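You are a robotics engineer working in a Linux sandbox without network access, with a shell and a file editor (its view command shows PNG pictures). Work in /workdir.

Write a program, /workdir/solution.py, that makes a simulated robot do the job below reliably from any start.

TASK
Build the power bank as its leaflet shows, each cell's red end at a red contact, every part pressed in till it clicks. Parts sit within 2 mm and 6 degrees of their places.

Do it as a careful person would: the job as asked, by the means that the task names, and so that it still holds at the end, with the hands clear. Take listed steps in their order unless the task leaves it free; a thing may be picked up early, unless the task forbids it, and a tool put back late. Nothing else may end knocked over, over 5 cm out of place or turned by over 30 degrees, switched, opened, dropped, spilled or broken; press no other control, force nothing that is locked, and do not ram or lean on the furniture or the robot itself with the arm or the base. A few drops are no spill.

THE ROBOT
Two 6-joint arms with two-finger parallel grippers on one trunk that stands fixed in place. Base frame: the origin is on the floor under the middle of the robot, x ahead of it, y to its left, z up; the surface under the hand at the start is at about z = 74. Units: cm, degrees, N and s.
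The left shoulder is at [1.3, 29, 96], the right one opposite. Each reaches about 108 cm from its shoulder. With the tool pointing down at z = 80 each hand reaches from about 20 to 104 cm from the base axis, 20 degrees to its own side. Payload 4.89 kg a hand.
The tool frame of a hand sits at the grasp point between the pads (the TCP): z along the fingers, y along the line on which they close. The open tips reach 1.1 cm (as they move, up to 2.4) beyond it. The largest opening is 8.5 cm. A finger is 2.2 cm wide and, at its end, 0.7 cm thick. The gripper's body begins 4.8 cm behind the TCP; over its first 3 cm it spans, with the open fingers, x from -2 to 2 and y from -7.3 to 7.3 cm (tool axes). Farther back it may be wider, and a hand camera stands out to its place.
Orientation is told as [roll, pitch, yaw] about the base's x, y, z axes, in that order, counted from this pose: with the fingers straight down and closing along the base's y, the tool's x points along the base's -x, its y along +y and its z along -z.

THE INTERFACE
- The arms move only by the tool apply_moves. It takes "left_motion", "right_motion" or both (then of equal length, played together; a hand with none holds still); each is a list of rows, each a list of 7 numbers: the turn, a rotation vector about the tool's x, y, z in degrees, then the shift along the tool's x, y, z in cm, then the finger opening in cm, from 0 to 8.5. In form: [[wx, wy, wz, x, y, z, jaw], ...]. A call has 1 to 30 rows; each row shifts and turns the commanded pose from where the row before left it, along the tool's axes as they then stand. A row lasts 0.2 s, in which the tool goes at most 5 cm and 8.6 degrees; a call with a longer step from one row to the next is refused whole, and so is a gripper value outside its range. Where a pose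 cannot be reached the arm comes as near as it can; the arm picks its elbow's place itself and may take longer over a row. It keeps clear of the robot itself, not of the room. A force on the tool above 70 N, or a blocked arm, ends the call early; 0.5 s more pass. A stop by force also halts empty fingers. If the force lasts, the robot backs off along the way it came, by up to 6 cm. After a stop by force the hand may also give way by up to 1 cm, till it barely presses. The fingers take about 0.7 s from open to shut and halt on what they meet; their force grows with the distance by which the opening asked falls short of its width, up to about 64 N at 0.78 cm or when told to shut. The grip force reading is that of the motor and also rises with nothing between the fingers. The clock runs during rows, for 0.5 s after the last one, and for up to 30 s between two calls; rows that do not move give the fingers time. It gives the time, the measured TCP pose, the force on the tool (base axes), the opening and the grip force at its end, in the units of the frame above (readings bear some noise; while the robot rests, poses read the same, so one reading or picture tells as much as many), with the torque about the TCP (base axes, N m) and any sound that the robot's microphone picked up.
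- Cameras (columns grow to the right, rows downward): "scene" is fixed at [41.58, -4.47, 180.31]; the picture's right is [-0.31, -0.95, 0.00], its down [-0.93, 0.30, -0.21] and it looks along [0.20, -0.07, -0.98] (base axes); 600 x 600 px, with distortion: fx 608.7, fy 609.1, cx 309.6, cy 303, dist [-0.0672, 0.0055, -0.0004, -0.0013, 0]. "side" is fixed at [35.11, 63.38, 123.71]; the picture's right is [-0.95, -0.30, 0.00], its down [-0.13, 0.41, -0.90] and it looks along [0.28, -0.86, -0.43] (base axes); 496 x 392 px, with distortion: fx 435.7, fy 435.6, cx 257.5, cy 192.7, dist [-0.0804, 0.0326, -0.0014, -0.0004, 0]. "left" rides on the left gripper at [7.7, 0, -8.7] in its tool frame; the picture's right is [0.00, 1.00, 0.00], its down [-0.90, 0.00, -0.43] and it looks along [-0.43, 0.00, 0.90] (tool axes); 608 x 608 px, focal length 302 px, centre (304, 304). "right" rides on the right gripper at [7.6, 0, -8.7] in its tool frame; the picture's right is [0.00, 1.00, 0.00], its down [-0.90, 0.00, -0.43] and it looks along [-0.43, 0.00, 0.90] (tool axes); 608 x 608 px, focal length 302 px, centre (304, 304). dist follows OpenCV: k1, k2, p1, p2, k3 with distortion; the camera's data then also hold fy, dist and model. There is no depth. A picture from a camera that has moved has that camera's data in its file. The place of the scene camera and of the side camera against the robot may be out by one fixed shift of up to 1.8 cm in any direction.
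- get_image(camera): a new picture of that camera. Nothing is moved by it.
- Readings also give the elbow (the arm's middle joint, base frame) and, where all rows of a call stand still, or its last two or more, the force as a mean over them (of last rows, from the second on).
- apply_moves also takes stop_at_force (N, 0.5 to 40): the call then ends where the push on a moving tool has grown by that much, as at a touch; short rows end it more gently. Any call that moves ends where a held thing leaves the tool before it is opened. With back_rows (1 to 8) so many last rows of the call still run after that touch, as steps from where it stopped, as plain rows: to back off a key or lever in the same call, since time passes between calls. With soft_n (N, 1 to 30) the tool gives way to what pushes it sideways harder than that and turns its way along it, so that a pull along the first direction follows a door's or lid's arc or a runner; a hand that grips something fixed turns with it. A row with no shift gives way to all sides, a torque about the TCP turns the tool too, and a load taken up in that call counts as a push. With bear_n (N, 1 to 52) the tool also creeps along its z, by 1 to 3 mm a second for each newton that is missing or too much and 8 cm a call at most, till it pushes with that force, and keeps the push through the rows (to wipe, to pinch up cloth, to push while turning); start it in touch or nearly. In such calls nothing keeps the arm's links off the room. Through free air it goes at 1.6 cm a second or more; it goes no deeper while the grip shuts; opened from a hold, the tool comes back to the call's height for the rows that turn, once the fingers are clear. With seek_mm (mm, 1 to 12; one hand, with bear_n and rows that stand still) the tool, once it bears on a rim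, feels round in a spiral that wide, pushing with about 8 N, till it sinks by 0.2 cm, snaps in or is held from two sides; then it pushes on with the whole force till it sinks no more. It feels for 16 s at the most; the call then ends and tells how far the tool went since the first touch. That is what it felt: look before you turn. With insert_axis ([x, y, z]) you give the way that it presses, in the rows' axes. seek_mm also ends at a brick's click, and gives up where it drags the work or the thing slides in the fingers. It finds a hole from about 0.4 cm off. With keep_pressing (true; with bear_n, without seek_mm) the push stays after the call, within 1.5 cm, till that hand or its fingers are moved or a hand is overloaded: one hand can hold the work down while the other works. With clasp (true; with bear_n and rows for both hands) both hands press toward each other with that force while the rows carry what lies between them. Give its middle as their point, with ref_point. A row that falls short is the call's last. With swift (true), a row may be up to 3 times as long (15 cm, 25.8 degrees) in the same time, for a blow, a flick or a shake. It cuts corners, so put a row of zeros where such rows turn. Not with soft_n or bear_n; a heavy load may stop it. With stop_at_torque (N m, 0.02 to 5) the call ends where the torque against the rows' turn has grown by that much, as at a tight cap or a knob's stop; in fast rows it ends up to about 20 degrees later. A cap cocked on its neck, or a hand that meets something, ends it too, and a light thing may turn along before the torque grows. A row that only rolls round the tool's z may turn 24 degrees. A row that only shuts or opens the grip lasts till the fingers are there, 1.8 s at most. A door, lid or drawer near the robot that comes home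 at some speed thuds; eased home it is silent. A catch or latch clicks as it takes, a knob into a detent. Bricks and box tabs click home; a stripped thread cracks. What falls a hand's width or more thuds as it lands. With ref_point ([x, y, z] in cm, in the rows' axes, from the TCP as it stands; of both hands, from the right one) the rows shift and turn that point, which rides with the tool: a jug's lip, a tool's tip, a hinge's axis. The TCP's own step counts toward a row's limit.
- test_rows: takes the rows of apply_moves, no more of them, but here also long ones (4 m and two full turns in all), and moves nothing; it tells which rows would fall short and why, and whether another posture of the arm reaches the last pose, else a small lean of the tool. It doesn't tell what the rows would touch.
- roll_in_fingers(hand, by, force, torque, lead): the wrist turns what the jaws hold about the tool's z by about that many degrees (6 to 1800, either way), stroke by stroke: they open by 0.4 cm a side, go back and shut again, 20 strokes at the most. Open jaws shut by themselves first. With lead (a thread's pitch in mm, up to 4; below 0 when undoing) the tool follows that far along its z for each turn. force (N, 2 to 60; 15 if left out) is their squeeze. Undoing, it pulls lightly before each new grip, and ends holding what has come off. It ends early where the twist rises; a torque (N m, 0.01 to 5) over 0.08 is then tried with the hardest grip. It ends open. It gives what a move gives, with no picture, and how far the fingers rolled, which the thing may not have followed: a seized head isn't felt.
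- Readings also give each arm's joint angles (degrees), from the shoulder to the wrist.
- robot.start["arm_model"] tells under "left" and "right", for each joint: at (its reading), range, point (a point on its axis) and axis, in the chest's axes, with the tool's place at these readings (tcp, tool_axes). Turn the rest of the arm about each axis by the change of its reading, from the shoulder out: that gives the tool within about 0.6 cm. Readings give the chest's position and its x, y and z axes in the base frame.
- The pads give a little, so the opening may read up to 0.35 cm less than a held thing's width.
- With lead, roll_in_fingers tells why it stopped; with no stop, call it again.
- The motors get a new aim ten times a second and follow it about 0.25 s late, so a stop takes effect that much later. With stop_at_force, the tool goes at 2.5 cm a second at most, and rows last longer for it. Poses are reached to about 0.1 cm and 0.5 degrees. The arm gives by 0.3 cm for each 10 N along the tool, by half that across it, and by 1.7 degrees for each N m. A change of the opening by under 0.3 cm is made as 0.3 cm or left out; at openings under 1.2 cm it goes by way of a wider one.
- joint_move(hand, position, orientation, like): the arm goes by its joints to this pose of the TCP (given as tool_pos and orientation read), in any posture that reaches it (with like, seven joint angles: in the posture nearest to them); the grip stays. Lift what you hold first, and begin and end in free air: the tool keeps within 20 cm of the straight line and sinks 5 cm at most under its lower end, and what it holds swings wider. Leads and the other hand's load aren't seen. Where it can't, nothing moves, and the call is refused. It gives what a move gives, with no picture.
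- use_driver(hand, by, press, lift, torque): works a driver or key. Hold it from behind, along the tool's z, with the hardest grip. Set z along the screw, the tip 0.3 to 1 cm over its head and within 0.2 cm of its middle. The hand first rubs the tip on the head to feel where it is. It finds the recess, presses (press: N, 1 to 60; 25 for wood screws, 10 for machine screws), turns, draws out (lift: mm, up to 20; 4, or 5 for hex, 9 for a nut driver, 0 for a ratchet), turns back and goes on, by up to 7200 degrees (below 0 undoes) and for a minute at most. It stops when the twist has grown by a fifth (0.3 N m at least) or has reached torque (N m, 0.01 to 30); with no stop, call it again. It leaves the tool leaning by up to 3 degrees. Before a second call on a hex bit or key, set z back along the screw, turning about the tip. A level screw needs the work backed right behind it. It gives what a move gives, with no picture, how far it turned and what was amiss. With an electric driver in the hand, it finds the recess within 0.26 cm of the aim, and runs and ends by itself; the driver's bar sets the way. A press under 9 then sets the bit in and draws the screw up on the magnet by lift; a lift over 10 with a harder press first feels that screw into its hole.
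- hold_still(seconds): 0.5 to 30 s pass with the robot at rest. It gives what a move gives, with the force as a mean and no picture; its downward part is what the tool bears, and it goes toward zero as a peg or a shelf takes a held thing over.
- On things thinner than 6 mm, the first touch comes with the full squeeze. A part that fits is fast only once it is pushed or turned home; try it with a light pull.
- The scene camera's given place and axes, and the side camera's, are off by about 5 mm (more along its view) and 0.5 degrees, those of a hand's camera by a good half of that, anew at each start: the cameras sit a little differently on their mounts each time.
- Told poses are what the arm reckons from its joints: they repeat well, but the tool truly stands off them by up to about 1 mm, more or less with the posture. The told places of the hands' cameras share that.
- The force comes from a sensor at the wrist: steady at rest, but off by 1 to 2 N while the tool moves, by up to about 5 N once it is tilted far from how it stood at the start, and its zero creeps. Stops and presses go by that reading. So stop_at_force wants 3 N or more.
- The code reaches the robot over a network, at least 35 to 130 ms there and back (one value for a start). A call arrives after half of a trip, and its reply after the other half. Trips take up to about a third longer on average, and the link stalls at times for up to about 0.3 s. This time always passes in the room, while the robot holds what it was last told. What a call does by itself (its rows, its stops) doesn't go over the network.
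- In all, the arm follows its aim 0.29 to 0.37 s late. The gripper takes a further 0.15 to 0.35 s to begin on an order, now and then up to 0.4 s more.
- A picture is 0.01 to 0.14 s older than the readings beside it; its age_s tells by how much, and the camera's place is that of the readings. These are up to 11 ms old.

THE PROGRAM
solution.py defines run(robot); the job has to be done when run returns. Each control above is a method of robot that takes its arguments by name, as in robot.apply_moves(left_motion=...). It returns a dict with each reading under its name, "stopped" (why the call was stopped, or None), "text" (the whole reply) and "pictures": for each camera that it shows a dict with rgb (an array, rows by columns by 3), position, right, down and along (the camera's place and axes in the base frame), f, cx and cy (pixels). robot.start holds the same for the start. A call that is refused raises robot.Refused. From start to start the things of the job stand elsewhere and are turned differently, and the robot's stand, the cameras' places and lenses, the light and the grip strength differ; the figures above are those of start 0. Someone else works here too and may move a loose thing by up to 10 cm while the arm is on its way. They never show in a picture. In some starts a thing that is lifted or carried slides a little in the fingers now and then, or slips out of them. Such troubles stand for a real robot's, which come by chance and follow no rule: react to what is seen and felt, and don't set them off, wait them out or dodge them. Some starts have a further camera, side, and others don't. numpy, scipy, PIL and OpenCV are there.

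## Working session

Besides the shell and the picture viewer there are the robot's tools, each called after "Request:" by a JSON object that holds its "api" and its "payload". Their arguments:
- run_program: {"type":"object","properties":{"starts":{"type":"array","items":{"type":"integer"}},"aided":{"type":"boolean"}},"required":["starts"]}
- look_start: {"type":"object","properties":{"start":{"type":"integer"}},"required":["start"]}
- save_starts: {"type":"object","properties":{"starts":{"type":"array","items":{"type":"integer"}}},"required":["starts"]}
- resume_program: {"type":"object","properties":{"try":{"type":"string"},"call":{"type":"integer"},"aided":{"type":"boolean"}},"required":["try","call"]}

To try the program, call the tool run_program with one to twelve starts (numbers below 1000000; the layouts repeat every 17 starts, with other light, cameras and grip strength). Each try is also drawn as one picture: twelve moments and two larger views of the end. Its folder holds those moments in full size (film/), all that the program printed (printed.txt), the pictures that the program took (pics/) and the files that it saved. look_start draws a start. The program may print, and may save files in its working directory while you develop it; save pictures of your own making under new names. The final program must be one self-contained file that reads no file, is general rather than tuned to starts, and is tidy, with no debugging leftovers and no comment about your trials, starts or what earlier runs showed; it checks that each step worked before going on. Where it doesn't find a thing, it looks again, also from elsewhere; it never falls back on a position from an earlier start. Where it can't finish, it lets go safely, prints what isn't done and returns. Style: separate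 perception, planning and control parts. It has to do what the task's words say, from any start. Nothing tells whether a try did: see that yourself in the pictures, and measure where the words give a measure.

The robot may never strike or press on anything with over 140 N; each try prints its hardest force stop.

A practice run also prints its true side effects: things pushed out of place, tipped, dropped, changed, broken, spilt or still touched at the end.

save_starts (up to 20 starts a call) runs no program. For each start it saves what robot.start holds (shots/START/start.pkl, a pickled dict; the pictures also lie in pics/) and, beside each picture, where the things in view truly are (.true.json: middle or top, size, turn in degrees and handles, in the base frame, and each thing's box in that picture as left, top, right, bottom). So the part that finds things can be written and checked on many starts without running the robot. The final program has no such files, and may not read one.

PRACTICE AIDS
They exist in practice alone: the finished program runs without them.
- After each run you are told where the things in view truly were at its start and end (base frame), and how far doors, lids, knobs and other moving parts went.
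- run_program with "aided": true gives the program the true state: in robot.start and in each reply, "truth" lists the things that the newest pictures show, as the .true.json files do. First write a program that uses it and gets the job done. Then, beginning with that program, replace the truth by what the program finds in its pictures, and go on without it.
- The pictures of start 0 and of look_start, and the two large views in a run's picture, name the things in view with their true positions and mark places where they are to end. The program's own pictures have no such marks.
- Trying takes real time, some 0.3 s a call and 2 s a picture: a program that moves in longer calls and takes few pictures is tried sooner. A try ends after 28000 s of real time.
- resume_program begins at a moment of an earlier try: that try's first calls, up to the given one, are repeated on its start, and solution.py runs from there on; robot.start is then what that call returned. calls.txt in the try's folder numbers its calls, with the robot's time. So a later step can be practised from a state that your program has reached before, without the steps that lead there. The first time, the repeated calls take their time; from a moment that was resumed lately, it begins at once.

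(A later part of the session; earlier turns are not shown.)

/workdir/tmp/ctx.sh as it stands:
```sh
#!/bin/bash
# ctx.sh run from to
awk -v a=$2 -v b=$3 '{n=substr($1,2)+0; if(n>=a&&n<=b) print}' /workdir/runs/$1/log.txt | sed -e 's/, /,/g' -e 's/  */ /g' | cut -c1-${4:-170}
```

```bash
cd /workdir; tmp/ctx.sh 022_start14 40 130 220
```

```text
[40] r 12 [41.71,-2.03,83.46] [-19.9,-0.1,44.7] tip 7.69 F [-0.4,-0.2,0.5] w 6.2 0.1 
[42] r 10 [39.09,0.04,83.94] [-0.1,0.0,90.0] tip 8.17 F [0.2,-0.1,-0.3] w 6.2 0.0 
[44] r 4 [49.06,-3.04,83.94] [-0.1,0.0,90.0] tip 8.17 F [-0.3,0.0,-1.0] w 6.2 0.0 
[45] fit white bottom shell [31,33,35,37,39,41,43,45] (43.95,-6.47,73.98) y-89.9 p-0.0 r-0.2 [0.87 0.88 0.87 0.86 0.88 0.86 0.88 0.85] err [-0.05 -0.07 0.03] 0.1 tilt 0 
[45] cal [ 0.031 -0.111 -0.52 0.475 -0.129 -0.343]
[45] ===== calibrate t=69.6
[46] r 14 [73.99,-37.98,109.98] [0.0,0.0,0.0] tip 34.21 F [-0.7,-0.3,-1.1] w 6.2 0.0 
[47] l 14 [43.89,-9.51,94.01] [0.2,-0.1,-90.0] tip 18.99 F [-0.1,0.1,0.0] w 8.52 0.2 
[48] sight white bottom shell 48 0.79 (44.36,-6.49,74.01) y-89.
[49] l 4 [49.31,-6.43,84.04] [0.0,-0.1,-89.9] tip 9.02 F [-0.4,-0.4,0.2] w 8.52 0.0 
[51] l 5 [39.37,-17.06,82.37] [0.0,18.0,-89.8] tip 7.35 F [0.7,0.3,-0.1] w 8.52 0.1 
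[53] l 12 [48.04,-14.49,83.49] [19.9,-0.1,-44.6] tip 8.47 F [-0.6,0.6,0.1] w 8.52 0.0 
[55] l 11 [46.32,-1.5,84.69] [-0.1,-12.0,0.4] tip 9.67 F [0.1,0.1,0.0] w 8.52 0.0 
[57] l 6 [51.39,-11.45,81.92] [-0.3,21.9,0.0] tip 6.90 F [0.2,-1.0,-0.2] w 8.52 0.0 
[59] l 12 [41.95,-1.54,83.55] [-19.9,0.1,45.6] tip 8.53 F [-0.3,0.0,0.0] w 8.52 0.1 
[61] l 10 [39.31,0.44,84.09] [0.0,0.1,90.2] tip 9.07 F [0.7,-0.5,-0.2] w 8.52 0.2 
[63] l 4 [49.31,-2.45,84.07] [0.0,0.1,90.2] tip 9.05 F [-0.5,-0.1,-0.1] w 8.52 0.1 
[64] fit white bottom shell [50,52,54,56,58,60,62,64] (43.96,-6.49,73.99) y-89.9 p-0.0 r-0.1 [0.84 0.86 0.87 0.86 0.85 0.84 0.85 0.83] err [-0.04 -0.09 0.04] 0.1 tilt 0 
[64] cal [-0.323 -0.048 0.116 -0.031 -0.238 0.135]
[64] ===== 0 cell t=98.0
[65] l 26 [64.65,-7.17,80.45] [0.1,0.1,-96.5] tip 4.16 F [0.0,-0.3,0.0] w 3.0 0.0 
[66] sight cell 66 0.80 (65.53,-0.32,75.40) y-97.1 | 0.55 (71.70,2.28,75.40) y-89
[67] l 3 [65.55,-0.33,80.3] [0.0,0.1,-97.1] tip 4.01 F [-0.2,-0.8,0.2] w 3.0 0.1 
[68] fit cell [66,68] (65.52,-0.31,75.47) y-97.1 p-0.9 r-0.1 [0.8 0.71] err [ 0.02 -0.01 0.07] -0.1 tilt 1 
[68] SEIZE cell (65.52,-0.31,77.50) y-97.1 p-0.0 r0.0 w1.84 grazes False doubt 0.4
[69] l 3 [65.58,-0.33,77.57] [0.1,0.1,-97.1] tip 1.28 F [0.1,-0.2,0.4] w 3.0 0.0 
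[70] l 3 [65.56,-0.32,77.56] [0.0,0.1,-97.1] tip 1.21 F [-0.1,-0.5,0.5] w 1.84 27.3 
[71] l 3 [65.54,-0.33,78.99] [0.0,0.1,-97.1] tip 2.64 F [-0.1,-0.2,-0.9] w 1.84 27.3 
[72] l 9 [50.43,-9.52,79.98] [0.1,0.0,-89.9] tip 3.63 F [0.2,0.1,-0.6] w 1.84 27.6 
[73] fit cell [73] (50.40,-9.51,77.89) y-89.9 p-0.7 r0.1 [0.63] err [-0. -0.01 -0.01] 0.1 tilt 2 inhand (-0.01,-0.04,-2.09) y-0.0 p-0.7 r0.0
[73] fit white bottom shell [73] (43.92,-6.47,74.00) y-89.9 p-0.0 r0.0 [0.83] err [-0.08 -0.07 0.05] 0.1 tilt 0 
[73] fit white bottom shell [73] (43.92,-6.47,74.00) y-89.9 p-0.0 r0.0 [0.83] err [-0.08 -0.07 0.05] 0.1 tilt 0 
[74] l 4 [42.85,-7.9,79.96] [0.0,0.8,-89.9] tip 3.61 F [0.3,-0.3,-0.6] w 1.84 27.8 
[75] l 3 [42.87,-7.96,78.98] [-0.3,7.7,-89.9] tip 2.63 F [0.2,-0.3,0.1] w 1.84 27.5 
[76] l 1 [42.86,-7.96,78.67] [-0.3,7.7,-89.9] tip 2.32 F [0.0,-0.1,-0.1] w 1.84 27.1 
[77] l 1 [42.85,-7.93,78.46] [-0.3,7.7,-89.9] tip 2.11 F [0.2,0.0,0.1] w 1.84 27.5 
[78] l 4 [42.87,-8.63,78.41] [-0.3,7.7,-89.9] tip 2.06 F [0.0,0.4,-0.6] w 1.84 27.5 
[79] l 2 [42.91,-8.41,78.49] [0.1,7.8,-89.8] tip 2.14 F [-0.1,-0.2,-0.4] w 1.84 27.8 
[80] l 3 [42.91,-8.41,78.47] [0.2,7.8,-89.8] tip 2.14 F [0.0,-0.1,0.1] w 2.32 0.0 
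[81] l 4 [42.87,-7.88,80.95] [0.1,0.7,-89.9] tip 4.62 F [-0.3,-0.1,-0.3] w 2.32 0.1 
[82] fit cell [82] (42.83,-7.92,75.81) y-90.1 p-0.1 r0.0 [0.65] err [-0.07 0.28 -0.09] -0.1 tilt 9 
[82] fit white bottom shell [82] (43.93,-6.81,74.00) y-89.8 p-0.0 r-0.0 [0.83] err [-0.07 -0.01 0.05] 0.2 tilt 0 
[83] l 2 [42.87,-8.2,80.97] [-0.2,0.0,-89.9] tip 4.64 F [-0.1,-0.2,-0.1] w 0.0 44.4 
[84] l 3 [42.87,-8.2,80.96] [-0.2,0.0,-89.9] tip 4.63 F [0.0,-0.2,-0.2] w 0.0 44.9 
[85] l 2 [42.74,-8.23,79.36] [-0.2,0.0,-89.9] tip 3.03 F [-0.3,0.0,1.2] w 0.0 44.5 
[86] l 1 [42.89,-8.23,79.22] [-0.1,0.1,-89.8] tip 2.89 F [-0.7,0.4,6.0] w 0.0 48.0 
[87] l 1 [42.89,-8.25,79.19] [0.1,0.1,-89.9] tip 2.86 F [0.6,-0.3,11.1] w 0.0 47.7 
[88] l 1 [42.87,-8.28,79.12] [0.1,0.1,-89.9] tip 2.79 F [-0.3,-0.7,16.0] w 0.0 47.3 
[89] l 1 [42.87,-8.29,79.11] [0.2,0.1,-89.9] tip 2.78 F [-0.9,-0.9,22.5] w 0.0 47.3 
[90] l 1 [42.88,-8.28,79.1] [0.3,0.0,-89.9] tip 2.77 F [-1.5,-2.3,29.1] w 0.0 47.6 
[91] l 1 [42.87,-8.28,79.09] [0.5,0.0,-89.9] tip 2.76 F [0.4,-3.2,35.1] w 0.0 48.2 
[92] l 4 [42.85,-8.14,80.91] [-0.2,0.0,-89.9] tip 4.58 F [0.1,-0.1,-0.6] w 0.0 45.5 
[93] l 3 [42.85,-8.14,80.91] [-0.2,0.0,-89.9] tip 4.58 F [0.1,-0.2,-0.7] w 2.28 0.0 
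[94] fit cell [94] (42.85,-7.93,75.76) y-91.1 p1.4 r-0.0 [0.69] err [-0.05 0.27 0.06] -0.1 tilt 13 
[94] fit white bottom shell [94] (43.95,-6.81,74.03) y-89.8 p-0.0 r-0.0 [0.84] err [-0.05 -0.01 0.08] 0.2 tilt 0 
[95] l 2 [42.88,-8.26,80.88] [-0.2,0.0,-89.9] tip 4.55 F [-0.1,-0.3,-0.7] w 0.0 46.2 
[96] l 3 [42.88,-8.26,80.89] [-0.2,0.0,-89.9] tip 4.56 F [0.0,-0.4,-0.8] w 0.0 46.7 
[97] l 2 [42.86,-8.24,79.32] [-0.2,0.0,-89.9] tip 2.99 F [0.1,-0.4,0.3] w 0.0 46.1 
[98] l 1 [42.86,-8.26,79.12] [-0.2,0.0,-89.8] tip 2.79 F [-0.2,0.0,3.1] w 0.0 47.8 
[99] l 1 [42.86,-8.26,79.09] [-0.1,0.2,-89.8] tip 2.76 F [-1.7,1.3,9.8] w 0.0 48.2 
[100] l 1 [42.86,-8.26,79.08] [0.1,0.2,-89.8] tip 2.75 F [-2.5,-0.3,16.6] w 0.0 47.9 
[101] l 1 [42.88,-8.27,79.07] [0.2,0.3,-89.8] tip 2.74 F [-3.3,0.6,21.3] w 0.0 48.0 
[102] l 1 [42.89,-8.27,79.07] [0.3,0.2,-89.8] tip 2.74 F [-3.9,-0.7,28.0] w 0.0 48.3 
[103] l 1 [42.91,-8.27,79.08] [0.4,0.3,-89.8] tip 2.75 F [-2.8,1.1,34.5] w 0.0 47.7 
[104] l 1 [42.92,-8.27,79.07] [0.5,0.3,-89.8] tip 2.74 F [-3.6,-0.1,41.1] w 0.0 47.9 
[105] l 1 [42.93,-8.28,79.07] [0.6,0.4,-89.8] tip 2.74 F [-4.5,0.8,48.3] w 0.0 47.6 
[106] l 1 [42.92,-8.28,79.06] [0.8,0.4,-89.8] tip 2.73 F [-3.0,0.2,54.3] w 0.0 47.7 
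[107] l 4 [42.85,-8.22,80.95] [0.0,0.1,-89.8] tip 4.62 F [0.3,-0.4,-0.6] w 0.0 46.3 
[108] l 3 [42.86,-8.22,80.95] [0.0,0.1,-89.8] tip 4.62 F [0.3,-0.5,-0.3] w 2.28 0.1 
[108] PRINT Setback: the cell has not clicked in
[109] r 2 [74.06,-37.96,109.97] [0.0,-0.1,0.0] tip 34.20 F [-0.3,-0.6,-1.4] w 6.2 0.1 
[110] r 3 [74.04,-37.96,112.41] [0.0,-0.1,0.0] tip 36.64 F [-0.1,-0.6,-1.2] w 6.2 0.1 
[111] r 2 [74.05,-37.95,110.01] [0.0,-0.1,0.0] tip 34.24 F [-0.5,-0.4,-0.3] w 6.2 0.1 
[112] l 2 [42.86,-8.22,80.95] [0.0,0.1,-89.8] tip 4.62 F [0.3,-0.2,-0.6] w 2.28 0.1 
[113] l 3 [42.82,-8.23,83.45] [0.0,0.1,-89.8] tip 7.12 F [0.3,-0.6,-0.8] w 2.28 0.1 
[114] l 13 [33.88,-8.19,91.03] [0.0,-0.4,0.1] tip 16.01 F [0.3,-0.2,-0.3] w 8.52 0.1 
[116] l 7 [52.22,5.15,91.03] [0.0,-0.3,0.0] tip 16.01 F [-0.5,-0.4,0.1] w 8.52 0.0 
[118] l 7 [52.19,-21.46,91.04] [0.1,-0.3,0.0] tip 16.02 F [-0.2,0.3,-0.2] w 8.52 0.0 
[119] fit white bottom shell [115,117,119] (43.98,-6.83,74.02) y-89.8 p-0.1 r-0.0 [0.72 0.75 0.69] err [-0.02 -0.03 0.07] 0.2 tilt 0 
[119] fit white bottom shell [115,117,119] (43.98,-6.83,74.02) y-89.8 p-0.1 r-0.0 [0.72 0.75 0.69] err [-0.02 -0.03 0.07] 0.2 tilt 0 
[119] FIND cell [115,117,119] 4s 0.71 [42.9 -8.2 75.7] t9 err [-0.01 -0.03 -0.02] 0.2 tilt 14
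[120] l 6 [39.89,-8.27,82.69] [0.0,0.1,0.0] tip 7.67 F [0.4,-0.5,0.0] w 8.52 0.1 
[122] l 5 [51.71,0.28,82.71] [0.0,0.2,0.0] tip 7.69 F [-0.4,-0.5,-0.1] w 8.52 0.0 
[124] l 5 [51.68,-16.8,82.7] [0.1,0.1,0.0] tip 7.68 F [0.2,0.0,-0.4] w 8.52 0.0 
[125] FIND cell [121,123,125] 2s 0.74 [42.9 -8.2 75.7] t9 err [-0.01 -0.03 -0.03] 0.1 tilt 14
[126] l 15 [42.94,-8.99,80.71] [-0.1,8.7,-90.9] tip 4.42 F [0.0,-0.3,0.2] w 3.0 0.0 
[126] SEIZE cell (42.89,-8.55,77.72) y-90.9 p8.8 r0.0 w1.84 grazes True doubt 0.4
[127] l 3 [42.95,-8.66,78.16] [-0.1,8.7,-90.9] tip 1.87 F [-0.1,-0.5,0.4] w 3.0 0.1 
[128] l 1 [42.94,-8.66,78.07] [-0.1,8.7,-90.9] tip 1.78 F [0.0,-0.3,0.2] w 3.0 0.1 
[129] l 1 [42.9,-8.6,77.87] [-0.1,8.7,-90.9] tip 1.58 F [0.0,-0.4,0.5] w 3.0 0.1 
[130] l 1 [42.9,-8.59,77.69] [-0.1,8.7,-90.9] tip 1.40 F [0.2,-0.2,0.4] w 3.0 0.0 
```

```bash
cd /workdir; cat tmp/cells.py; for r in 022_start13 022_start14; do grep -n "=====\|PRINT" runs/$r/log.txt | cut -c1-120 | head -60; done
```

```text
import re,glob,sys,numpy as np
R=[]
for d in sorted(sum((glob.glob(f'/workdir/runs/{p}*') for p in sys.argv[1:]),[])):
    L=open(d+'/log.txt').read().split('\n');k=None
    for i,l in enumerate(L):
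        if '=====' in l: k=int(l.split()[2]) if ' cell' in l else None;cell=None;prof=[];done=False;inh=None
        if k is None or done: continue
        m=re.search(r'fit cell .*inhand \((.*?),(.*?),(.*?)\) y(\S+) p(\S+)',l)
        if m: inh=(float(m[1]),float(m[3]),float(m[5]))
        m=re.search(r'fit (cell|white|grey).*?\] \((.*?)\) y(\S+) .*err \[(.*?)\]',l)
        if m and inh and 'inhand' not in l and not prof:
            p=np.array(eval(m[2]));e=np.array(m[4].split(),float)
            if m[1]=='cell': cell=(p,e)
            else: bank=(p,e,float(m[3]))
        m=re.search(r' 1 \[.*tip (\S+) F \[(.*?)\] w 0.0\d? ',l)
        if m and cell:
            prof.append((float(m[1]),eval(m[2])[2]))
            if 'snap' in l or len(prof)>8:
                a=np.radians(bank[2]);ax=np.array([np.cos(a),np.sin(a),0]);u=(cell[0]-bank[0])@ax;ut=(cell[0]-cell[1]-bank[0]+bank[1])@ax;s=1.39 if u>-2 else -5.72
                R.append((d[-11:].replace('_start',':'),k,u-s,ut-s,max(f for _,f in prof[:-1] or prof),prof[0][0]-prof[-1][0],'snap' in l,inh));done=True
print(len(R))
for lo,hi in ((-9,-.25),(-.25,-.15),(-.15,-.08),(-.08,0),(0,.08),(.08,.15),(.15,.25),(.25,9)):
    print(lo,hi,'fit:',sorted(round(r[4]) for r in R if lo<=r[2]<hi))
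for lo,hi in ((-9,-.25),(-.25,-.15),(-.15,-.05),(-.05,.05),(.05,.15),(.15,.25),(.25,9)):
    print(lo,hi,'true:',sorted(round(r[4]) for r in R if lo<=r[3]<hi))
for r in R:
    if r[4]>17: print(r[0],r[1],np.round(r[2:6],2),r[6:])
I=np.array([r[7] for r in R]);print(I.mean(0),I.std(0),np.percentile(I[:,0],[2,10,50,90,98]))
1:[0] ===== lay_out_shell  t=0
18:[18] PRINT Setback: the right arm stopped: stopped in row 7 (right hand): the held thing left the tool; the commanded
47:[49] ===== calibrate  t=72.9
60:[67] ===== calibrate  t=94.0
74:[86] ===== 0 cell t=120.8
123:[127] ===== 1 cell t=169.6
133:[135] PRINT Setback: the left arm stopped: stopped in row 9 (left hand): the held thing left the tool; the commanded
195:[193] PRINT Setback: the cell has not clicked in
238:[236] PRINT Setback: the left arm stopped: stopped in row 3 (left hand): the force on the tool changed by as much as
471:[479] PRINT Setback: the right arm stopped: stopped in row 3 (right hand): the force on the tool changed by as much 
554:[562] PRINT Setback: the right arm stopped: stopped in row 3 (right hand): the force on the tool changed by as much 
573:[581] PRINT Setback: the right arm stopped: stopped in row 3 (right hand): the force on the tool changed by as much 
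592:[600] PRINT Setback: the right arm stopped: stopped in row 3 (right hand): the force on the tool changed by as much 
611:[619] PRINT Setback: the right arm stopped: stopped in row 2 (right hand): the force on the tool changed by as much 
620:[626] ===== 2 cell t=1014.1
682:[679] PRINT Setback: the cell has not clicked in
692:[686] ===== 3 cell t=1081.8
743:[731] PRINT Setback: the right arm fell short of its way
753:[738] ===== 4 torch module t=1148.6
801:[780] PRINT Setback: the torch module has not clicked in
817:[797] PRINT Setback: the fingers can't get at the torch module
867:[846] PRINT Setback: the torch module has not clicked in
883:[863] PRINT Setback: the fingers can't get at the torch module
914:[894] PRINT The torch module is pressed down to its depth, but no click was heard.
919:[896] ===== 5 grey middle shell t=1343.4
988:[943] PRINT Setback: the seat of the grey middle shell is not to be seen
1023:[977] PRINT Setback: the grey middle shell is not where it was in the fingers
1111:[1044] PRINT Setback: the seat of the grey middle shell is not to be seen
1200:[1112] PRINT Setback: the seat of the grey middle shell is not to be seen
1291:[1182] PRINT Setback: the seat of the grey middle shell is not to be seen
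1382:[1252] PRINT Setback: the seat of the grey middle shell is not to be seen
1472:[1321] PRINT Setback: the seat of the grey middle shell is not to be seen
1560:[1388] PRINT Setback: the seat of the grey middle shell is not to be seen
1650:[1457] PRINT Setback: the seat of the grey middle shell is not to be seen
1740:[1526] PRINT Setback: the seat of the grey middle shell is not to be seen
1830:[1595] PRINT Setback: the seat of the grey middle shell is not to be seen
1921:[1665] PRINT Setback: the seat of the grey middle shell is not to be seen
1927:[1670] PRINT Giving up: too many setbacks
1928:[1670] ===== <lambda>  t=2387.8
1939:[1679] PRINT Not fitted: grey middle shell, cell, cell, cell, cell, control board, fuse, fuse, display, top cover, 
1:[0] ===== lay_out_shell  t=0
27:[27] ===== calibrate  t=43.2
40:[45] ===== calibrate  t=69.6
54:[64] ===== 0 cell t=98.0
104:[108] PRINT Setback: the cell has not clicked in
144:[145] PRINT Setback: the bank is not to be seen
165:[162] PRINT Setback: the bank is not to be seen
186:[179] PRINT Setback: the bank is not to be seen
207:[196] PRINT Setback: the bank is not to be seen
228:[213] PRINT Setback: the bank is not to be seen
249:[230] PRINT Setback: the bank is not to be seen
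270:[247] PRINT Setback: the bank is not to be seen
312:[280] ===== 1 cell t=381.8
361:[323] PRINT Setback: the cell has not clicked in
480:[452] PRINT Setback: the left arm stopped: stopped in row 3 (left hand): the force on the tool changed by as much as
498:[472] PRINT Setback: the right arm stopped: stopped in row 3 (right hand): the force on the tool changed by as much 
576:[558] PRINT Setback: the right arm stopped: stopped in row 2 (right hand): the force on the tool changed by as much 
616:[602] PRINT Setback: the cell has left the fingers
656:[646] PRINT Setback: the cell has left the fingers
1272:[1321] PRINT Setback: no cell is to be had
1281:[1328] ===== 2 cell t=2307.5
1334:[1372] PRINT Setback: the right arm stopped: stopped in row 2 (right hand): the force on the tool passed its limit 
1344:[1379] ===== 3 cell t=2376.5
1391:[1420] PRINT Setback: the right arm stopped: stopped in row 1 (right hand): the force on the tool passed its limit 
1401:[1427] ===== 4 torch module t=2440.8
1435:[1454] ===== 5 grey middle shell t=2478.4
1472:[1485] ===== 6 cell t=2525.3
1522:[1529] PRINT Setback: the right arm fell short of its way
1532:[1536] ===== 7 cell t=2588.8
1586:[1582] ===== 8 cell t=2648.9
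1640:[1630] PRINT Setback: the cell has not clicked in
1650:[1637] ===== 9 cell t=2724.5
1699:[1680] PRINT Setback: the left arm stopped: stopped in row 1 (left hand): the force on the tool passed its limit at
1709:[1687] ===== 10 control board t=2786.9
1744:[1715] ===== 11 fuse t=2827.0
1780:[1744] ===== 12 fuse t=2863.8
1820:[1777] ===== 13 display t=2906.4
1852:[1802] ===== 14 top cover t=2941.1
1887:[1831] ===== 15 window pane t=2981.0
1928:[1869] ===== 16 power button t=3035.2
1962:[1896] PRINT The power bank is built; every part clicked in.
```

```bash
cd /workdir; grep -n "def set_in" -A28 dev_ctx5_backup/p4_control.py; grep -n "def cell_steps" -A4 dev_ctx5_backup/p1_model.py; python3 tmp/cells.py 020 | tail -80
```

```text
358:    def set_in(self, step, goal):
359-        """Lowers the held part into its seat and lets go of it."""
360-        arm = self.arm
361-        if step.part is FUSE:
362-            arm.move(raised(goal, 1.0))
363-            view = arm.look()
364-            self.measure_load(view)
365-            self.measure_bank([view], shift=0.15)
366-            goal = self.scene.seat(step) @ inverse(arm.grip)
367-            arm.settle(raised(goal, 0.85), 0.02)
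368-            arm.bear_down(raised(goal, -0.1), 38, 0.25)
369-        else:
370-            release = raised(goal, step.release)
371-            arm.settle(raised(release, 0.45), 0.05)
372-            if arm.bear_down(release, 5, 0.25) > 0.3:
373-                arm.move(raised(release, 1.5))
374-                raise Setback(f"the {step.part.name} does not enter its seat")
375-        arm.let_go()
376-        arm.move(raised(goal, step.release + 2.5), stride=1.0)
377-
378-    def press_home(self, step):
379-        """Checks how the part lies in its seat and presses it with the shut fingers till it clicks."""
380-        scene, arm, part = self.scene, self.arm, step.part
381-        for spot_x in step.spots * (1 if len(step.spots) > 1 else 2):
382-            view = arm.look()
383-            pose, (support,) = follow(part, raised(scene.seat(step), 0.5 * step.release), [view], LYING / 3)
384-            if part.half[0] < 5:
385-                self.measure_bank([view], [(pose, part.box(0.1))], 0.5)
386-            if part is not PANE and (support < 0.35 or apart(pose, scene.seat(step)) > 0.45):
341:def cell_steps(level):
342-    return [Step(CELL, frame(x, y, level), 1.1, 0.92) for x in BAY_X[::-1] for y in (-BAY_Y, BAY_Y)]
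343-
344-
345-LEAFLET = [*cell_steps(1.18),
64
-9 -0.25 fit: []
-0.25 -0.15 fit: [52]
-0.15 -0.08 fit: [11, 44, 52]
-0.08 0 fit: [5, 6, 6, 6, 6, 7, 13, 16, 38]
0 0.08 fit: [4, 5, 5, 5, 6, 6, 6, 6, 6, 6, 6, 6, 6, 6, 6, 7, 7, 7, 7, 7, 7, 8, 8, 8, 8, 8, 8, 8, 8, 8, 8, 10, 10, 14, 14, 15]
0.08 0.15 fit: [5, 5, 6, 6, 6, 6, 7, 9, 9, 10, 15]
0.15 0.25 fit: [6, 7, 50, 51]
0.25 9 fit: []
-9 -0.25 true: [44, 52]
-0.25 -0.15 true: []
-0.15 -0.05 true: [6, 7, 8, 8]
-0.05 0.05 true: [4, 5, 5, 5, 5, 5, 5, 6, 6, 6, 6, 6, 6, 6, 6, 6, 6, 6, 6, 6, 6, 6, 7, 7, 7, 7, 7, 7, 7, 8, 8, 8, 8, 8, 8, 8, 9, 9, 10, 10, 10, 11, 13, 14, 14, 15, 15, 16, 38, 50, 51, 52]
0.05 0.15 true: [6, 6, 6, 6, 7, 8]
0.15 0.25 true: []
0.25 9 true: []
020:10 9 [2.20e-01 1.00e-02 5.07e+01 8.40e-01] (True, (-0.11, -2.02, 0.3))
020:12 0 [1.7e-01 1.0e-02 5.0e+01 2.0e-01] (False, (-0.0, -2.05, -0.6))
020:12 9 [-1.10e-01 -6.80e-01  5.24e+01  1.00e-02] (False, (-0.0, -2.0, -1.1))
020:13 1 [-0.00e+00  1.00e-02  3.75e+01  8.30e-01] (True, (0.2, -2.06, -0.4))
020:14 7 [-0.23  0.   51.5   0.12] (False, (0.09, -2.11, 1.6))
/020:4 9 [-0.12 -0.67 44.4   0.07] (False, (-0.09, -2.09, -0.3))
[-1.2500000e-03 -2.0615625e+00 -4.3750000e-01] [0.09692942 0.03615154 0.42112201] [-0.11   -0.09   -0.005   0.074   0.1896]
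```

```bash
cd /workdir; tmp/ctx.sh 022_start13 98 135 200; echo; tmp/ctx.sh 022_start13 160 195 200
```

```text
[98] l 1 [43.99,-1.14,78.54] [-0.1,8.7,-89.8] tip 2.19 F [-0.7,-1.3,-0.2] w 1.85 22.4 
[99] l 1 [44.0,-1.15,78.32] [-0.1,8.7,-89.8] tip 1.97 F [-0.6,-1.1,-0.5] w 1.85 23.6 
[100] l 4 [43.98,-1.8,78.23] [-0.1,8.7,-89.8] tip 1.88 F [-0.5,-0.8,-0.3] w 1.85 22.3 
[101] l 2 [43.96,-1.56,78.31] [-0.1,8.7,-89.8] tip 1.96 F [-0.3,-1.1,-0.6] w 1.85 22.7 
[102] l 3 [43.95,-1.56,78.31] [-0.1,8.7,-89.8] tip 1.98 F [-0.4,-1.2,-0.2] w 2.31 0.0 
[103] l 4 [43.94,-1.09,80.78] [0.1,1.8,-90.1] tip 4.45 F [0.0,-0.8,-0.3] w 2.31 0.0 
[104] fit cell [104] (43.93,-1.07,75.83) y-89.6 p-0.1 r0.0 [0.67] err [ 0.03 0.33 -0.07] 0.4 tilt 9 
[104] fit white bottom shell [104] (45.04,0.02,74.00) y-89.7 p0.0 r0.0 [0.84] err [-0.06 0.02 0.05] 0.3 tilt 0 
[105] l 2 [43.96,-1.4,80.89] [0.1,0.1,-89.6] tip 4.56 F [-0.2,-0.7,0.0] w 0.0 48.4 
[106] l 3 [43.96,-1.39,80.89] [0.1,0.1,-89.6] tip 4.56 F [-0.1,-0.6,0.2] w 0.0 46.9 
[107] l 2 [43.96,-1.43,79.31] [0.1,0.1,-89.6] tip 2.98 F [-0.1,-1.1,0.1] w 0.0 47.8 
[108] l 1 [44.03,-1.42,79.22] [0.2,0.1,-89.6] tip 2.89 F [-0.7,-0.6,5.6] w 0.0 51.0 
[109] l 1 [44.03,-1.44,79.2] [0.3,0.2,-89.6] tip 2.87 F [-0.7,-0.4,11.6] w 0.0 50.5 
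[110] l 1 [43.95,-1.45,79.15] [0.4,0.1,-89.6] tip 2.82 F [-0.5,-3.4,17.0] w 0.0 51.1 
[111] l 1 [43.95,-1.46,79.12] [0.5,0.0,-89.6] tip 2.79 F [-1.6,-4.1,23.3] w 0.0 51.2 
[112] l 1 [43.96,-1.47,79.11] [0.5,0.1,-89.7] tip 2.78 F [-2.8,-3.5,30.2] w 0.0 50.6 
[113] l 4 [43.97,-1.36,80.9] [0.1,0.1,-89.6] tip 4.57 F [-0.1,-1.0,0.0] w 0.0 48.4 
[114] l 3 [43.97,-1.36,80.9] [0.1,0.1,-90.1] tip 4.57 F [-0.3,-0.9,-0.4] w 2.27 0.2 
[115] fit cell [115] (43.94,-1.08,75.76) y-89.6 p1.2 r-0.0 [0.69] err [-0.06 0.32 0.06] 0.4 tilt 9 
[115] fit white bottom shell [115] (45.05,0.03,74.02) y-89.7 p0.0 r0.0 [0.84] err [-0.05 0.03 0.07] 0.3 tilt 0 
[116] l 2 [43.97,-1.36,80.9] [0.1,0.1,-90.1] tip 4.57 F [-0.2,-0.8,-0.3] w 0.0 48.4 
[117] l 3 [43.97,-1.36,80.9] [0.1,0.1,-90.1] tip 4.57 F [0.0,-1.0,-0.2] w 0.0 48.9 
[118] l 2 [43.89,-1.36,79.31] [0.1,0.1,-90.1] tip 2.98 F [-0.1,-1.1,0.0] w 0.0 48.8 
[119] l 1 [43.93,-1.37,79.16] [0.1,0.1,-90.1] tip 2.83 F [-0.4,-0.3,4.0] w 0.0 50.7 
[120] l 1 [43.97,-1.37,79.14] [0.1,0.0,-90.0] tip 2.81 F [-1.6,1.1,10.5] w 0.0 50.7 
[121] l 1 [43.99,-1.38,79.16] [0.1,0.1,-90.1] tip 2.83 F [-2.9,1.8,17.6] w 0.0 50.1 
[122] l 1 [43.99,-1.38,79.15] [0.3,0.1,-90.1] tip 2.82 F [-2.6,1.8,24.5] w 0.0 50.6 
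[123] l 1 [44.0,-1.4,79.13] [0.3,0.2,-90.1] tip 2.80 F [-4.0,2.8,31.3] w 0.0 51.0 
[124] l 1 [43.93,-1.36,78.42] [0.4,-0.2,-90.0] tip 2.09 F [-1.5,2.3,22.2] w 0.0 50.5 snap 
[125] l 4 [43.92,-1.37,80.97] [0.0,-0.3,-90.1] tip 4.64 F [0.0,-1.1,0.0] w 0.0 49.3 
[126] l 3 [43.97,-8.35,80.12] [0.0,-0.2,-89.6] tip 3.83 F [-0.3,-0.7,0.3] w 3.0 0.1 
[127] fit white bottom shell [127] (45.09,0.04,73.99) y-89.7 p-0.0 r-0.0 [0.86] err [-0.01 -0.06 0.04] 0.3 tilt 0 
[127] fit white bottom shell [127] (45.09,0.04,73.99) y-89.7 p-0.0 r-0.0 [0.86] err [-0.01 -0.06 0.04] 0.3 tilt 0 
[127] fit cell [127] (44.00,-1.33,75.18) y-89.8 p-0.0 r-0.0 [0.77] err [ 0. 0.07 -0.02] 0.2 tilt 0 
[127] ===== 1 cell t=169.6
[128] l 9 [66.55,-4.56,80.35] [0.0,-0.2,-89.6] tip 4.06 F [0.0,-0.6,-0.2] w 3.0 0.0 
[129] sight cell 129 0.82 (70.88,2.26,75.40) y89 | 0.79 (66.66,2.29,75.41) y-90.0
[130] l 3 [66.68,2.32,80.24] [0.1,-0.3,-90.1] tip 3.95 F [0.3,-1.0,0.5] w 3.0 0.1 
[131] fit cell [129,131] (66.66,2.30,75.45) y-90.0 p0.5 r-0.1 [0.79 0.7 ] err [-0.04 -0. 0.05] -0.0 tilt 2 
[131] SEIZE cell (66.66,2.30,77.49) y-90.0 p-0.0 r0.0 w1.84 grazes False doubt 0.4
[132] l 3 [66.64,2.32,77.46] [0.1,-0.2,-90.1] tip 1.17 F [-0.6,-0.6,0.3] w 3.0 0.0 
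[133] l 3 [66.65,2.32,77.47] [0.1,-0.2,-90.1] tip 1.12 F [-0.1,-0.2,0.3] w 1.85 19.3 
[134] l 3 [66.65,2.31,78.96] [0.1,-0.2,-90.1] tip 2.61 F [0.0,-0.9,-0.4] w 1.85 19.5 
[135] l 9 [51.58,-2.94,79.89] [0.1,0.0,-89.5] tip 3.55 F [-0.3,-0.8,-0.1] w 1.33 0.1 stopped in row 9 (left hand): the held thing left the tool; the commanded pose is now the measured one
[135] PRINT Setback: the left arm stopped: stopped in row 9 (left hand): the held thing left the tool; the commanded pose is now the measured one

[160] l 3 [46.22,-1.32,79.85] [0.0,0.0,-89.6] tip 3.50 F [-0.4,-1.5,-0.2] w 1.79 23.4 
[161] l 3 [46.2,-1.43,78.81] [-0.2,6.9,-89.6] tip 2.46 F [-0.5,-0.8,-0.1] w 1.79 23.2 
[162] l 1 [46.21,-1.44,78.62] [-0.2,6.9,-89.6] tip 2.27 F [-0.5,-1.3,0.1] w 1.79 22.8 
[163] l 1 [46.21,-1.44,78.38] [-0.2,6.9,-89.6] tip 2.03 F [-0.4,-1.0,0.1] w 1.79 22.9 
[164] l 4 [46.19,-1.97,78.39] [-0.2,6.9,-89.6] tip 2.04 F [0.0,-0.6,0.1] w 1.79 22.9 
[165] l 2 [46.24,-1.76,78.4] [-0.2,6.9,-89.6] tip 2.05 F [-0.4,-1.3,-0.2] w 1.79 23.5 
[166] l 3 [46.24,-1.77,78.4] [-0.1,7.3,-89.6] tip 2.07 F [-0.3,-1.3,0.4] w 2.31 0.1 
[167] l 4 [46.18,-1.36,80.84] [0.3,0.3,-89.8] tip 4.51 F [-0.1,-1.0,-0.1] w 2.31 0.0 
[168] fit cell [168] (46.00,-1.43,75.80) y-90.3 p0.3 r-0.0 [0.67] err [ 0. 0.27 -0.1 ] -0.3 tilt 20 
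[168] fit white bottom shell [168] (44.89,-0.29,74.02) y-91.0 p0.0 r-0.0 [0.86] err [-0.01 0.01 0.07] 0.0 tilt 0 
[169] l 2 [45.98,-1.73,80.94] [0.2,-0.2,-90.8] tip 4.61 F [-0.1,-0.7,0.2] w 0.0 45.9 
[170] l 3 [45.99,-1.72,80.94] [0.2,-0.2,-90.8] tip 4.61 F [-0.3,-0.8,0.3] w 0.0 46.1 
[171] l 2 [45.95,-1.71,79.32] [0.1,-0.1,-91.3] tip 2.99 F [0.0,-1.1,0.6] w 0.0 46.3 
[172] l 1 [45.99,-1.7,79.22] [0.1,0.0,-91.3] tip 2.89 F [-0.4,-0.4,4.9] w 0.0 50.9 
[173] l 1 [46.04,-1.78,79.15] [0.2,0.0,-91.3] tip 2.82 F [-0.8,-1.1,10.8] w 0.0 50.5 
[174] l 1 [46.05,-1.78,79.14] [0.3,0.0,-91.3] tip 2.81 F [-1.4,-2.1,16.5] w 0.0 51.1 
[175] l 1 [46.03,-1.76,79.1] [0.4,-0.1,-91.4] tip 2.77 F [-1.2,-4.7,22.9] w 0.0 50.9 
[176] l 1 [46.02,-1.74,79.09] [0.6,-0.1,-91.3] tip 2.76 F [-0.5,-4.1,29.8] w 0.0 51.0 
[177] l 4 [45.96,-1.63,80.87] [0.1,-0.1,-91.3] tip 4.54 F [-0.5,-1.0,-0.1] w 0.0 46.5 
[178] l 3 [45.96,-1.62,80.97] [0.1,-0.1,-90.8] tip 4.64 F [-0.4,-1.0,0.0] w 2.27 0.0 
[179] fit cell [179] (46.01,-1.36,75.76) y-91.0 p1.9 r0.0 [0.71] err [0.01 0.34 0.06] -0.0 tilt 16 
[179] fit white bottom shell [179] (44.91,-0.24,74.02) y-90.9 p0.0 r-0.0 [0.84] err [ 0.01 -0.04 0.07] 0.1 tilt 0 
[180] l 2 [45.96,-1.62,80.97] [0.1,-0.1,-90.8] tip 4.64 F [-0.2,-1.2,-0.1] w 0.0 48.1 
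[181] l 3 [45.96,-1.62,80.97] [0.1,-0.1,-90.8] tip 4.64 F [-0.5,-1.1,-0.2] w 0.0 48.5 
[182] l 2 [46.03,-1.62,79.3] [0.0,-0.1,-90.8] tip 2.97 F [0.0,-0.9,0.6] w 0.0 48.8 
[183] l 1 [46.02,-1.62,79.15] [0.1,-0.1,-90.8] tip 2.82 F [-0.7,-0.6,4.7] w 0.0 51.2 
[184] l 1 [46.05,-1.63,79.12] [0.2,0.0,-90.8] tip 2.79 F [-1.2,-0.1,9.9] w 0.0 50.5 
[185] l 1 [46.05,-1.65,79.1] [0.3,0.3,-90.8] tip 2.77 F [-0.5,2.6,17.2] w 0.0 50.5 
[186] l 1 [46.08,-1.68,79.1] [0.4,0.3,-90.8] tip 2.77 F [-2.3,0.8,24.1] w 0.0 50.9 
[187] l 1 [46.08,-1.69,79.09] [0.5,0.3,-90.8] tip 2.76 F [-1.7,0.9,31.0] w 0.0 50.5 
[188] l 1 [46.07,-1.71,79.08] [0.7,0.4,-90.8] tip 2.75 F [-0.4,0.9,37.6] w 0.0 50.4 
[189] l 1 [46.07,-1.73,79.07] [0.8,0.5,-90.8] tip 2.74 F [0.6,1.3,44.4] w 0.0 50.7 
[190] l 1 [46.08,-1.76,79.04] [0.7,0.6,-90.8] tip 2.71 F [-0.7,-0.7,48.6] w 0.0 51.4 
[191] l 1 [46.08,-1.76,79.03] [0.9,0.5,-90.8] tip 2.70 F [-0.2,-3.1,55.3] w 0.0 50.2 
[192] l 4 [45.99,-1.66,80.95] [-0.2,0.2,-90.8] tip 4.62 F [0.4,-0.7,-0.4] w 0.0 48.7 
[193] l 3 [45.99,-1.67,80.95] [-0.2,0.2,-90.8] tip 4.62 F [0.5,-0.8,-0.3] w 2.27 0.0 
[193] PRINT Setback: the cell has not clicked in
[194] r 2 [74.04,-38.01,110.01] [0.0,0.0,0.2] tip 34.25 F [0.1,0.4,0.0] w 6.24 0.1 
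[195] r 3 [74.09,-38.02,112.48] [0.0,0.0,0.2] tip 36.72 F [-0.2,0.4,-0.7] w 6.24 0.0 
```

```bash
cd /workdir; tmp/ctx.sh 022_start14 1340 1372 200;  echo; tmp/ctx.sh 022_start14 1392 1422 200
```

```text
[1340] fit cell [1340] (46.73,-9.89,77.80) y45.3 p-0.2 r-0.1 [0.67] err [-0.07 0.01 0. ] 0.3 tilt 120 inhand (0.02,0.01,-2.07) y-179.9 p0.3 r0.0
[1340] fit white bottom shell [1340] (53.44,-12.32,74.00) y45.2 p-0.0 r0.1 [0.82] err [ 0.04 -0.02 0.05] 0.2 tilt 0 
[1340] fit white bottom shell [1340] (53.44,-12.32,74.00) y45.2 p-0.0 r0.1 [0.82] err [ 0.04 -0.02 0.05] 0.2 tilt 0 
[1341] r 4 [50.2,-17.17,79.92] [0.1,0.4,-134.8] tip 3.57 F [0.1,-0.2,-0.4] w 1.8 27.0 
[1342] r 3 [50.26,-17.12,78.94] [0.1,-6.4,-134.8] tip 2.59 F [0.7,-1.2,-0.5] w 1.8 26.2 
[1343] r 1 [50.25,-17.1,78.72] [0.1,-6.4,-134.8] tip 2.37 F [0.3,-0.7,-0.2] w 1.8 27.2 
[1344] r 1 [50.27,-17.1,78.36] [0.1,-6.4,-134.8] tip 2.01 F [0.0,-0.9,-0.4] w 1.8 26.6 
[1345] r 4 [50.69,-16.69,78.35] [0.1,-6.5,-134.8] tip 2.00 F [-0.7,-1.3,-0.9] w 1.8 26.7 
[1346] r 2 [50.54,-16.95,78.43] [0.1,-6.4,-134.8] tip 2.08 F [0.4,-0.4,-0.9] w 1.8 26.8 
[1347] r 3 [50.55,-16.94,78.41] [-0.2,-6.9,-134.8] tip 2.08 F [0.3,-0.8,0.0] w 2.32 0.1 
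[1348] r 4 [50.18,-17.18,80.91] [0.0,0.3,-134.8] tip 4.58 F [0.6,-0.3,-0.5] w 2.32 0.1 
[1349] fit cell [1349] (50.51,-16.84,75.76) y44.6 p1.4 r-0.0 [0.7] err [ 0.01 0.06 -0.14] 0.6 tilt 124 
[1349] fit white bottom shell [1349] (53.63,-12.09,73.99) y45.4 p0.0 r-0.0 [0.87] err [-0.07 0.01 0.04] 0.4 tilt 0 
[1350] r 2 [50.49,-16.96,80.92] [-0.3,-0.1,-134.8] tip 4.59 F [0.0,-0.2,-0.8] w 0.0 44.0 
[1351] r 3 [50.49,-16.96,80.92] [-0.3,-0.1,-134.8] tip 4.59 F [0.1,-0.4,-0.4] w 0.0 44.3 
[1352] r 2 [50.38,-16.99,79.36] [-0.3,-0.1,-134.8] tip 3.03 F [-0.4,-0.5,1.2] w 0.0 47.7 
[1353] r 1 [50.37,-17.0,79.19] [-0.2,-0.2,-134.8] tip 2.86 F [-1.0,-1.5,6.6] w 0.0 47.9 
[1354] r 1 [50.49,-16.91,79.11] [-0.2,-0.3,-134.8] tip 2.78 F [-1.6,-2.2,10.4] w 0.0 47.7 
[1355] r 1 [50.49,-16.91,79.1] [-0.1,-0.3,-134.8] tip 2.77 F [-1.1,-1.4,17.2] w 0.0 47.8 
[1356] r 1 [50.49,-16.88,79.07] [0.0,-0.2,-134.8] tip 2.74 F [-0.5,-0.4,24.5] w 0.0 47.9 
[1357] r 1 [50.5,-16.88,79.06] [0.2,-0.3,-134.8] tip 2.73 F [-2.5,1.7,32.3] w 0.0 47.6 
[1358] r 4 [50.42,-17.0,80.91] [0.0,-0.2,-134.8] tip 4.58 F [0.0,-0.1,-0.6] w 0.0 44.1 
[1359] r 3 [50.42,-17.0,80.92] [0.0,-0.2,-134.8] tip 4.59 F [-0.2,0.0,-0.7] w 2.28 0.0 
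[1360] fit cell [1360] (50.63,-16.70,75.76) y44.4 p-0.1 r0.0 [0.64] err [0.13 0.2 0.06] 0.4 tilt 125 
[1360] fit white bottom shell [1360] (53.64,-12.08,73.99) y45.4 p0.0 r-0.0 [0.86] err [-0.06 0.02 0.04] 0.4 tilt 0 
[1361] r 2 [50.42,-17.0,80.92] [0.0,-0.2,-134.8] tip 4.59 F [0.0,-0.3,-0.8] w 0.0 46.2 
[1362] r 3 [50.42,-17.0,80.92] [0.0,-0.2,-134.8] tip 4.59 F [-0.2,0.0,-0.7] w 0.0 46.5 
[1363] r 2 [50.41,-16.91,79.29] [0.0,-0.2,-134.8] tip 2.96 F [0.0,-0.7,-0.5] w 0.0 46.4 
[1364] r 1 [50.42,-16.93,79.12] [0.0,-0.2,-134.8] tip 2.79 F [-1.1,-0.9,3.8] w 0.0 47.7 
[1365] r 1 [50.43,-16.93,79.08] [0.1,-0.3,-134.8] tip 2.75 F [-2.5,-1.4,10.8] w 0.0 47.7 
[1366] r 1 [50.46,-16.92,79.07] [0.1,-0.4,-134.8] tip 2.74 F [-3.7,-1.8,18.5] w 0.0 47.7 
[1367] r 1 [50.47,-16.91,79.05] [0.2,-0.4,-134.8] tip 2.72 F [-3.3,-1.2,25.4] w 0.0 47.6 
[1368] r 1 [50.49,-16.9,79.04] [0.3,-0.4,-134.8] tip 2.71 F [-2.4,-1.1,32.4] w 0.0 47.4 
[1369] r 1 [50.51,-16.9,79.03] [0.3,-0.4,-134.8] tip 2.70 F [-3.8,-1.5,40.0] w 0.0 47.4 
[1370] r 1 [50.52,-16.9,79.0] [0.5,-0.4,-134.8] tip 2.67 F [-2.3,-0.9,44.8] w 0.0 47.7 
[1371] r 1 [50.52,-16.9,78.99] [0.6,-0.3,-134.8] tip 2.66 F [-1.8,-0.9,51.7] w 0.0 47.9 
[1372] r 4 [50.42,-16.97,78.38] [0.3,-0.1,-134.7] tip 2.05 F [-0.4,-1.2,3.9] w 0.0 47.8 snap stopped in row 2 (right hand): the force on the tool passed its limit at 85 N (the readings are from after 
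[1372] PRINT Setback: the right arm stopped: stopped in row 2 (right hand): the force on the tool passed its limit at 85 N (the readings are from after the stop); the commanded pose is now the measure

[1392] r 1 [49.04,-15.36,78.59] [0.0,7.4,45.1] tip 2.24 F [0.7,-1.0,-0.8] w 1.84 22.0 
[1393] r 1 [49.04,-15.36,78.33] [0.0,7.4,45.1] tip 1.98 F [0.8,-2.1,-0.4] w 1.84 21.8 
[1394] r 4 [49.41,-14.92,78.32] [0.0,7.5,45.2] tip 1.97 F [-1.4,-1.9,-0.2] w 1.84 22.2 
[1395] r 2 [49.3,-15.08,78.3] [0.0,7.4,45.1] tip 1.95 F [0.8,-0.9,-0.7] w 1.84 22.6 
[1396] r 3 [49.3,-15.08,78.3] [0.0,7.4,45.6] tip 1.97 F [0.8,-0.6,-0.5] w 2.32 0.0 
[1397] r 4 [48.99,-15.35,80.78] [0.0,0.3,45.6] tip 4.45 F [0.1,-1.1,-0.5] w 2.32 0.1 
[1398] fit cell [1398] (49.28,-15.52,75.78) y46.2 p1.2 r-0.0 [0.67] err [-0.12 -0.12 -0.12] 0.2 tilt 8 
[1398] fit white bottom shell [1398] (54.10,-12.08,74.04) y46.5 p0.0 r0.0 [0.81] err [-0. -0.08 0.09] -0.5 tilt 0 
[1399] r 2 [49.33,-15.5,80.98] [-0.2,-0.1,46.6] tip 4.65 F [0.6,-1.1,-0.6] w 0.0 44.7 
[1400] r 3 [49.33,-15.49,80.98] [-0.2,-0.1,46.6] tip 4.65 F [0.6,-1.2,-0.7] w 0.0 45.3 
[1401] r 2 [49.36,-15.47,79.35] [-0.2,-0.1,46.6] tip 3.02 F [0.2,-1.1,-0.1] w 0.0 45.0 
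[1402] r 1 [49.36,-15.48,79.23] [-0.3,-0.1,46.6] tip 2.90 F [-0.3,-1.3,4.4] w 0.0 48.1 
[1403] r 1 [49.4,-15.44,79.18] [-0.3,0.0,46.6] tip 2.85 F [-0.9,-0.9,11.7] w 0.0 47.5 
[1404] r 1 [49.42,-15.43,79.12] [-0.3,-0.1,46.6] tip 2.79 F [-0.4,0.0,16.1] w 0.0 47.9 
[1405] r 1 [49.43,-15.42,79.08] [-0.4,-0.1,46.6] tip 2.75 F [0.1,-0.4,21.9] w 0.0 47.5 
[1406] r 1 [49.43,-15.41,79.07] [-0.4,0.0,46.6] tip 2.74 F [-0.9,-0.7,29.6] w 0.0 47.7 
[1407] r 4 [49.35,-15.43,80.95] [-0.2,-0.1,46.6] tip 4.62 F [0.1,-0.9,-1.1] w 0.0 45.5 
[1408] r 3 [49.35,-15.43,80.95] [-0.2,-0.1,46.6] tip 4.62 F [0.1,-1.0,-0.7] w 2.28 0.0 
[1409] fit cell [1409] (49.19,-15.65,75.79) y46.0 p1.6 r-0.0 [0.64] err [-0.21 -0.25 0.09] 0.0 tilt 9 
[1409] fit white bottom shell [1409] (54.10,-12.07,74.06) y46.6 p0.0 r0.0 [0.8] err [-0. -0.07 0.11] -0.4 tilt 0 
[1410] r 2 [49.35,-15.43,80.95] [-0.2,-0.1,46.6] tip 4.62 F [-0.1,-0.9,-0.9] w 0.0 46.7 
[1411] r 3 [49.35,-15.43,80.95] [-0.2,-0.1,46.6] tip 4.62 F [0.1,-0.9,-0.9] w 0.0 46.4 
[1412] r 2 [49.34,-15.42,79.42] [-0.2,-0.1,46.6] tip 3.09 F [0.6,-1.0,-0.2] w 0.0 46.4 
[1413] r 1 [49.36,-15.43,79.14] [-0.2,-0.1,46.6] tip 2.81 F [0.4,-0.2,0.7] w 0.0 47.9 
[1414] r 1 [49.37,-15.43,79.1] [-0.3,0.0,46.6] tip 2.77 F [-1.1,-1.0,9.7] w 0.0 47.6 
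[1415] r 1 [49.39,-15.44,79.09] [-0.1,0.1,46.7] tip 2.76 F [-2.5,0.9,15.8] w 0.0 48.1 
[1416] r 1 [49.42,-15.41,79.09] [-0.1,0.0,46.6] tip 2.76 F [-1.4,-1.4,23.4] w 0.0 47.4 
[1417] r 1 [49.44,-15.42,79.08] [0.0,0.1,46.6] tip 2.75 F [-1.5,1.4,29.8] w 0.0 47.9 
[1418] r 1 [49.45,-15.43,79.07] [-0.1,0.2,46.6] tip 2.74 F [-2.5,0.7,37.5] w 0.0 48.1 
[1419] r 1 [49.46,-15.43,79.06] [-0.3,0.2,46.7] tip 2.73 F [-1.2,-0.9,44.7] w 0.0 47.8 
[1420] r 1 [49.26,-15.53,78.41] [0.0,0.5,46.7] tip 2.08 F [-1.3,-2.0,5.3] w 0.0 46.6 snap stopped in row 1 (right hand): the force on the tool passed its limit at 124 N (the readings are from after th
[1420] PRINT Setback: the right arm stopped: stopped in row 1 (right hand): the force on the tool passed its limit at 124 N (the readings are from after the stop); the commanded pose is now the measur
[1421] l 2 [73.94,38.0,110.02] [-0.1,-0.1,0.0] tip 35.00 F [0.4,-0.5,0.4] w 8.52 0.2 
[1422] l 3 [73.82,37.96,112.56] [-0.1,-0.1,0.0] tip 37.54 F [0.5,-0.5,-0.2] w 8.52 0.0 
```

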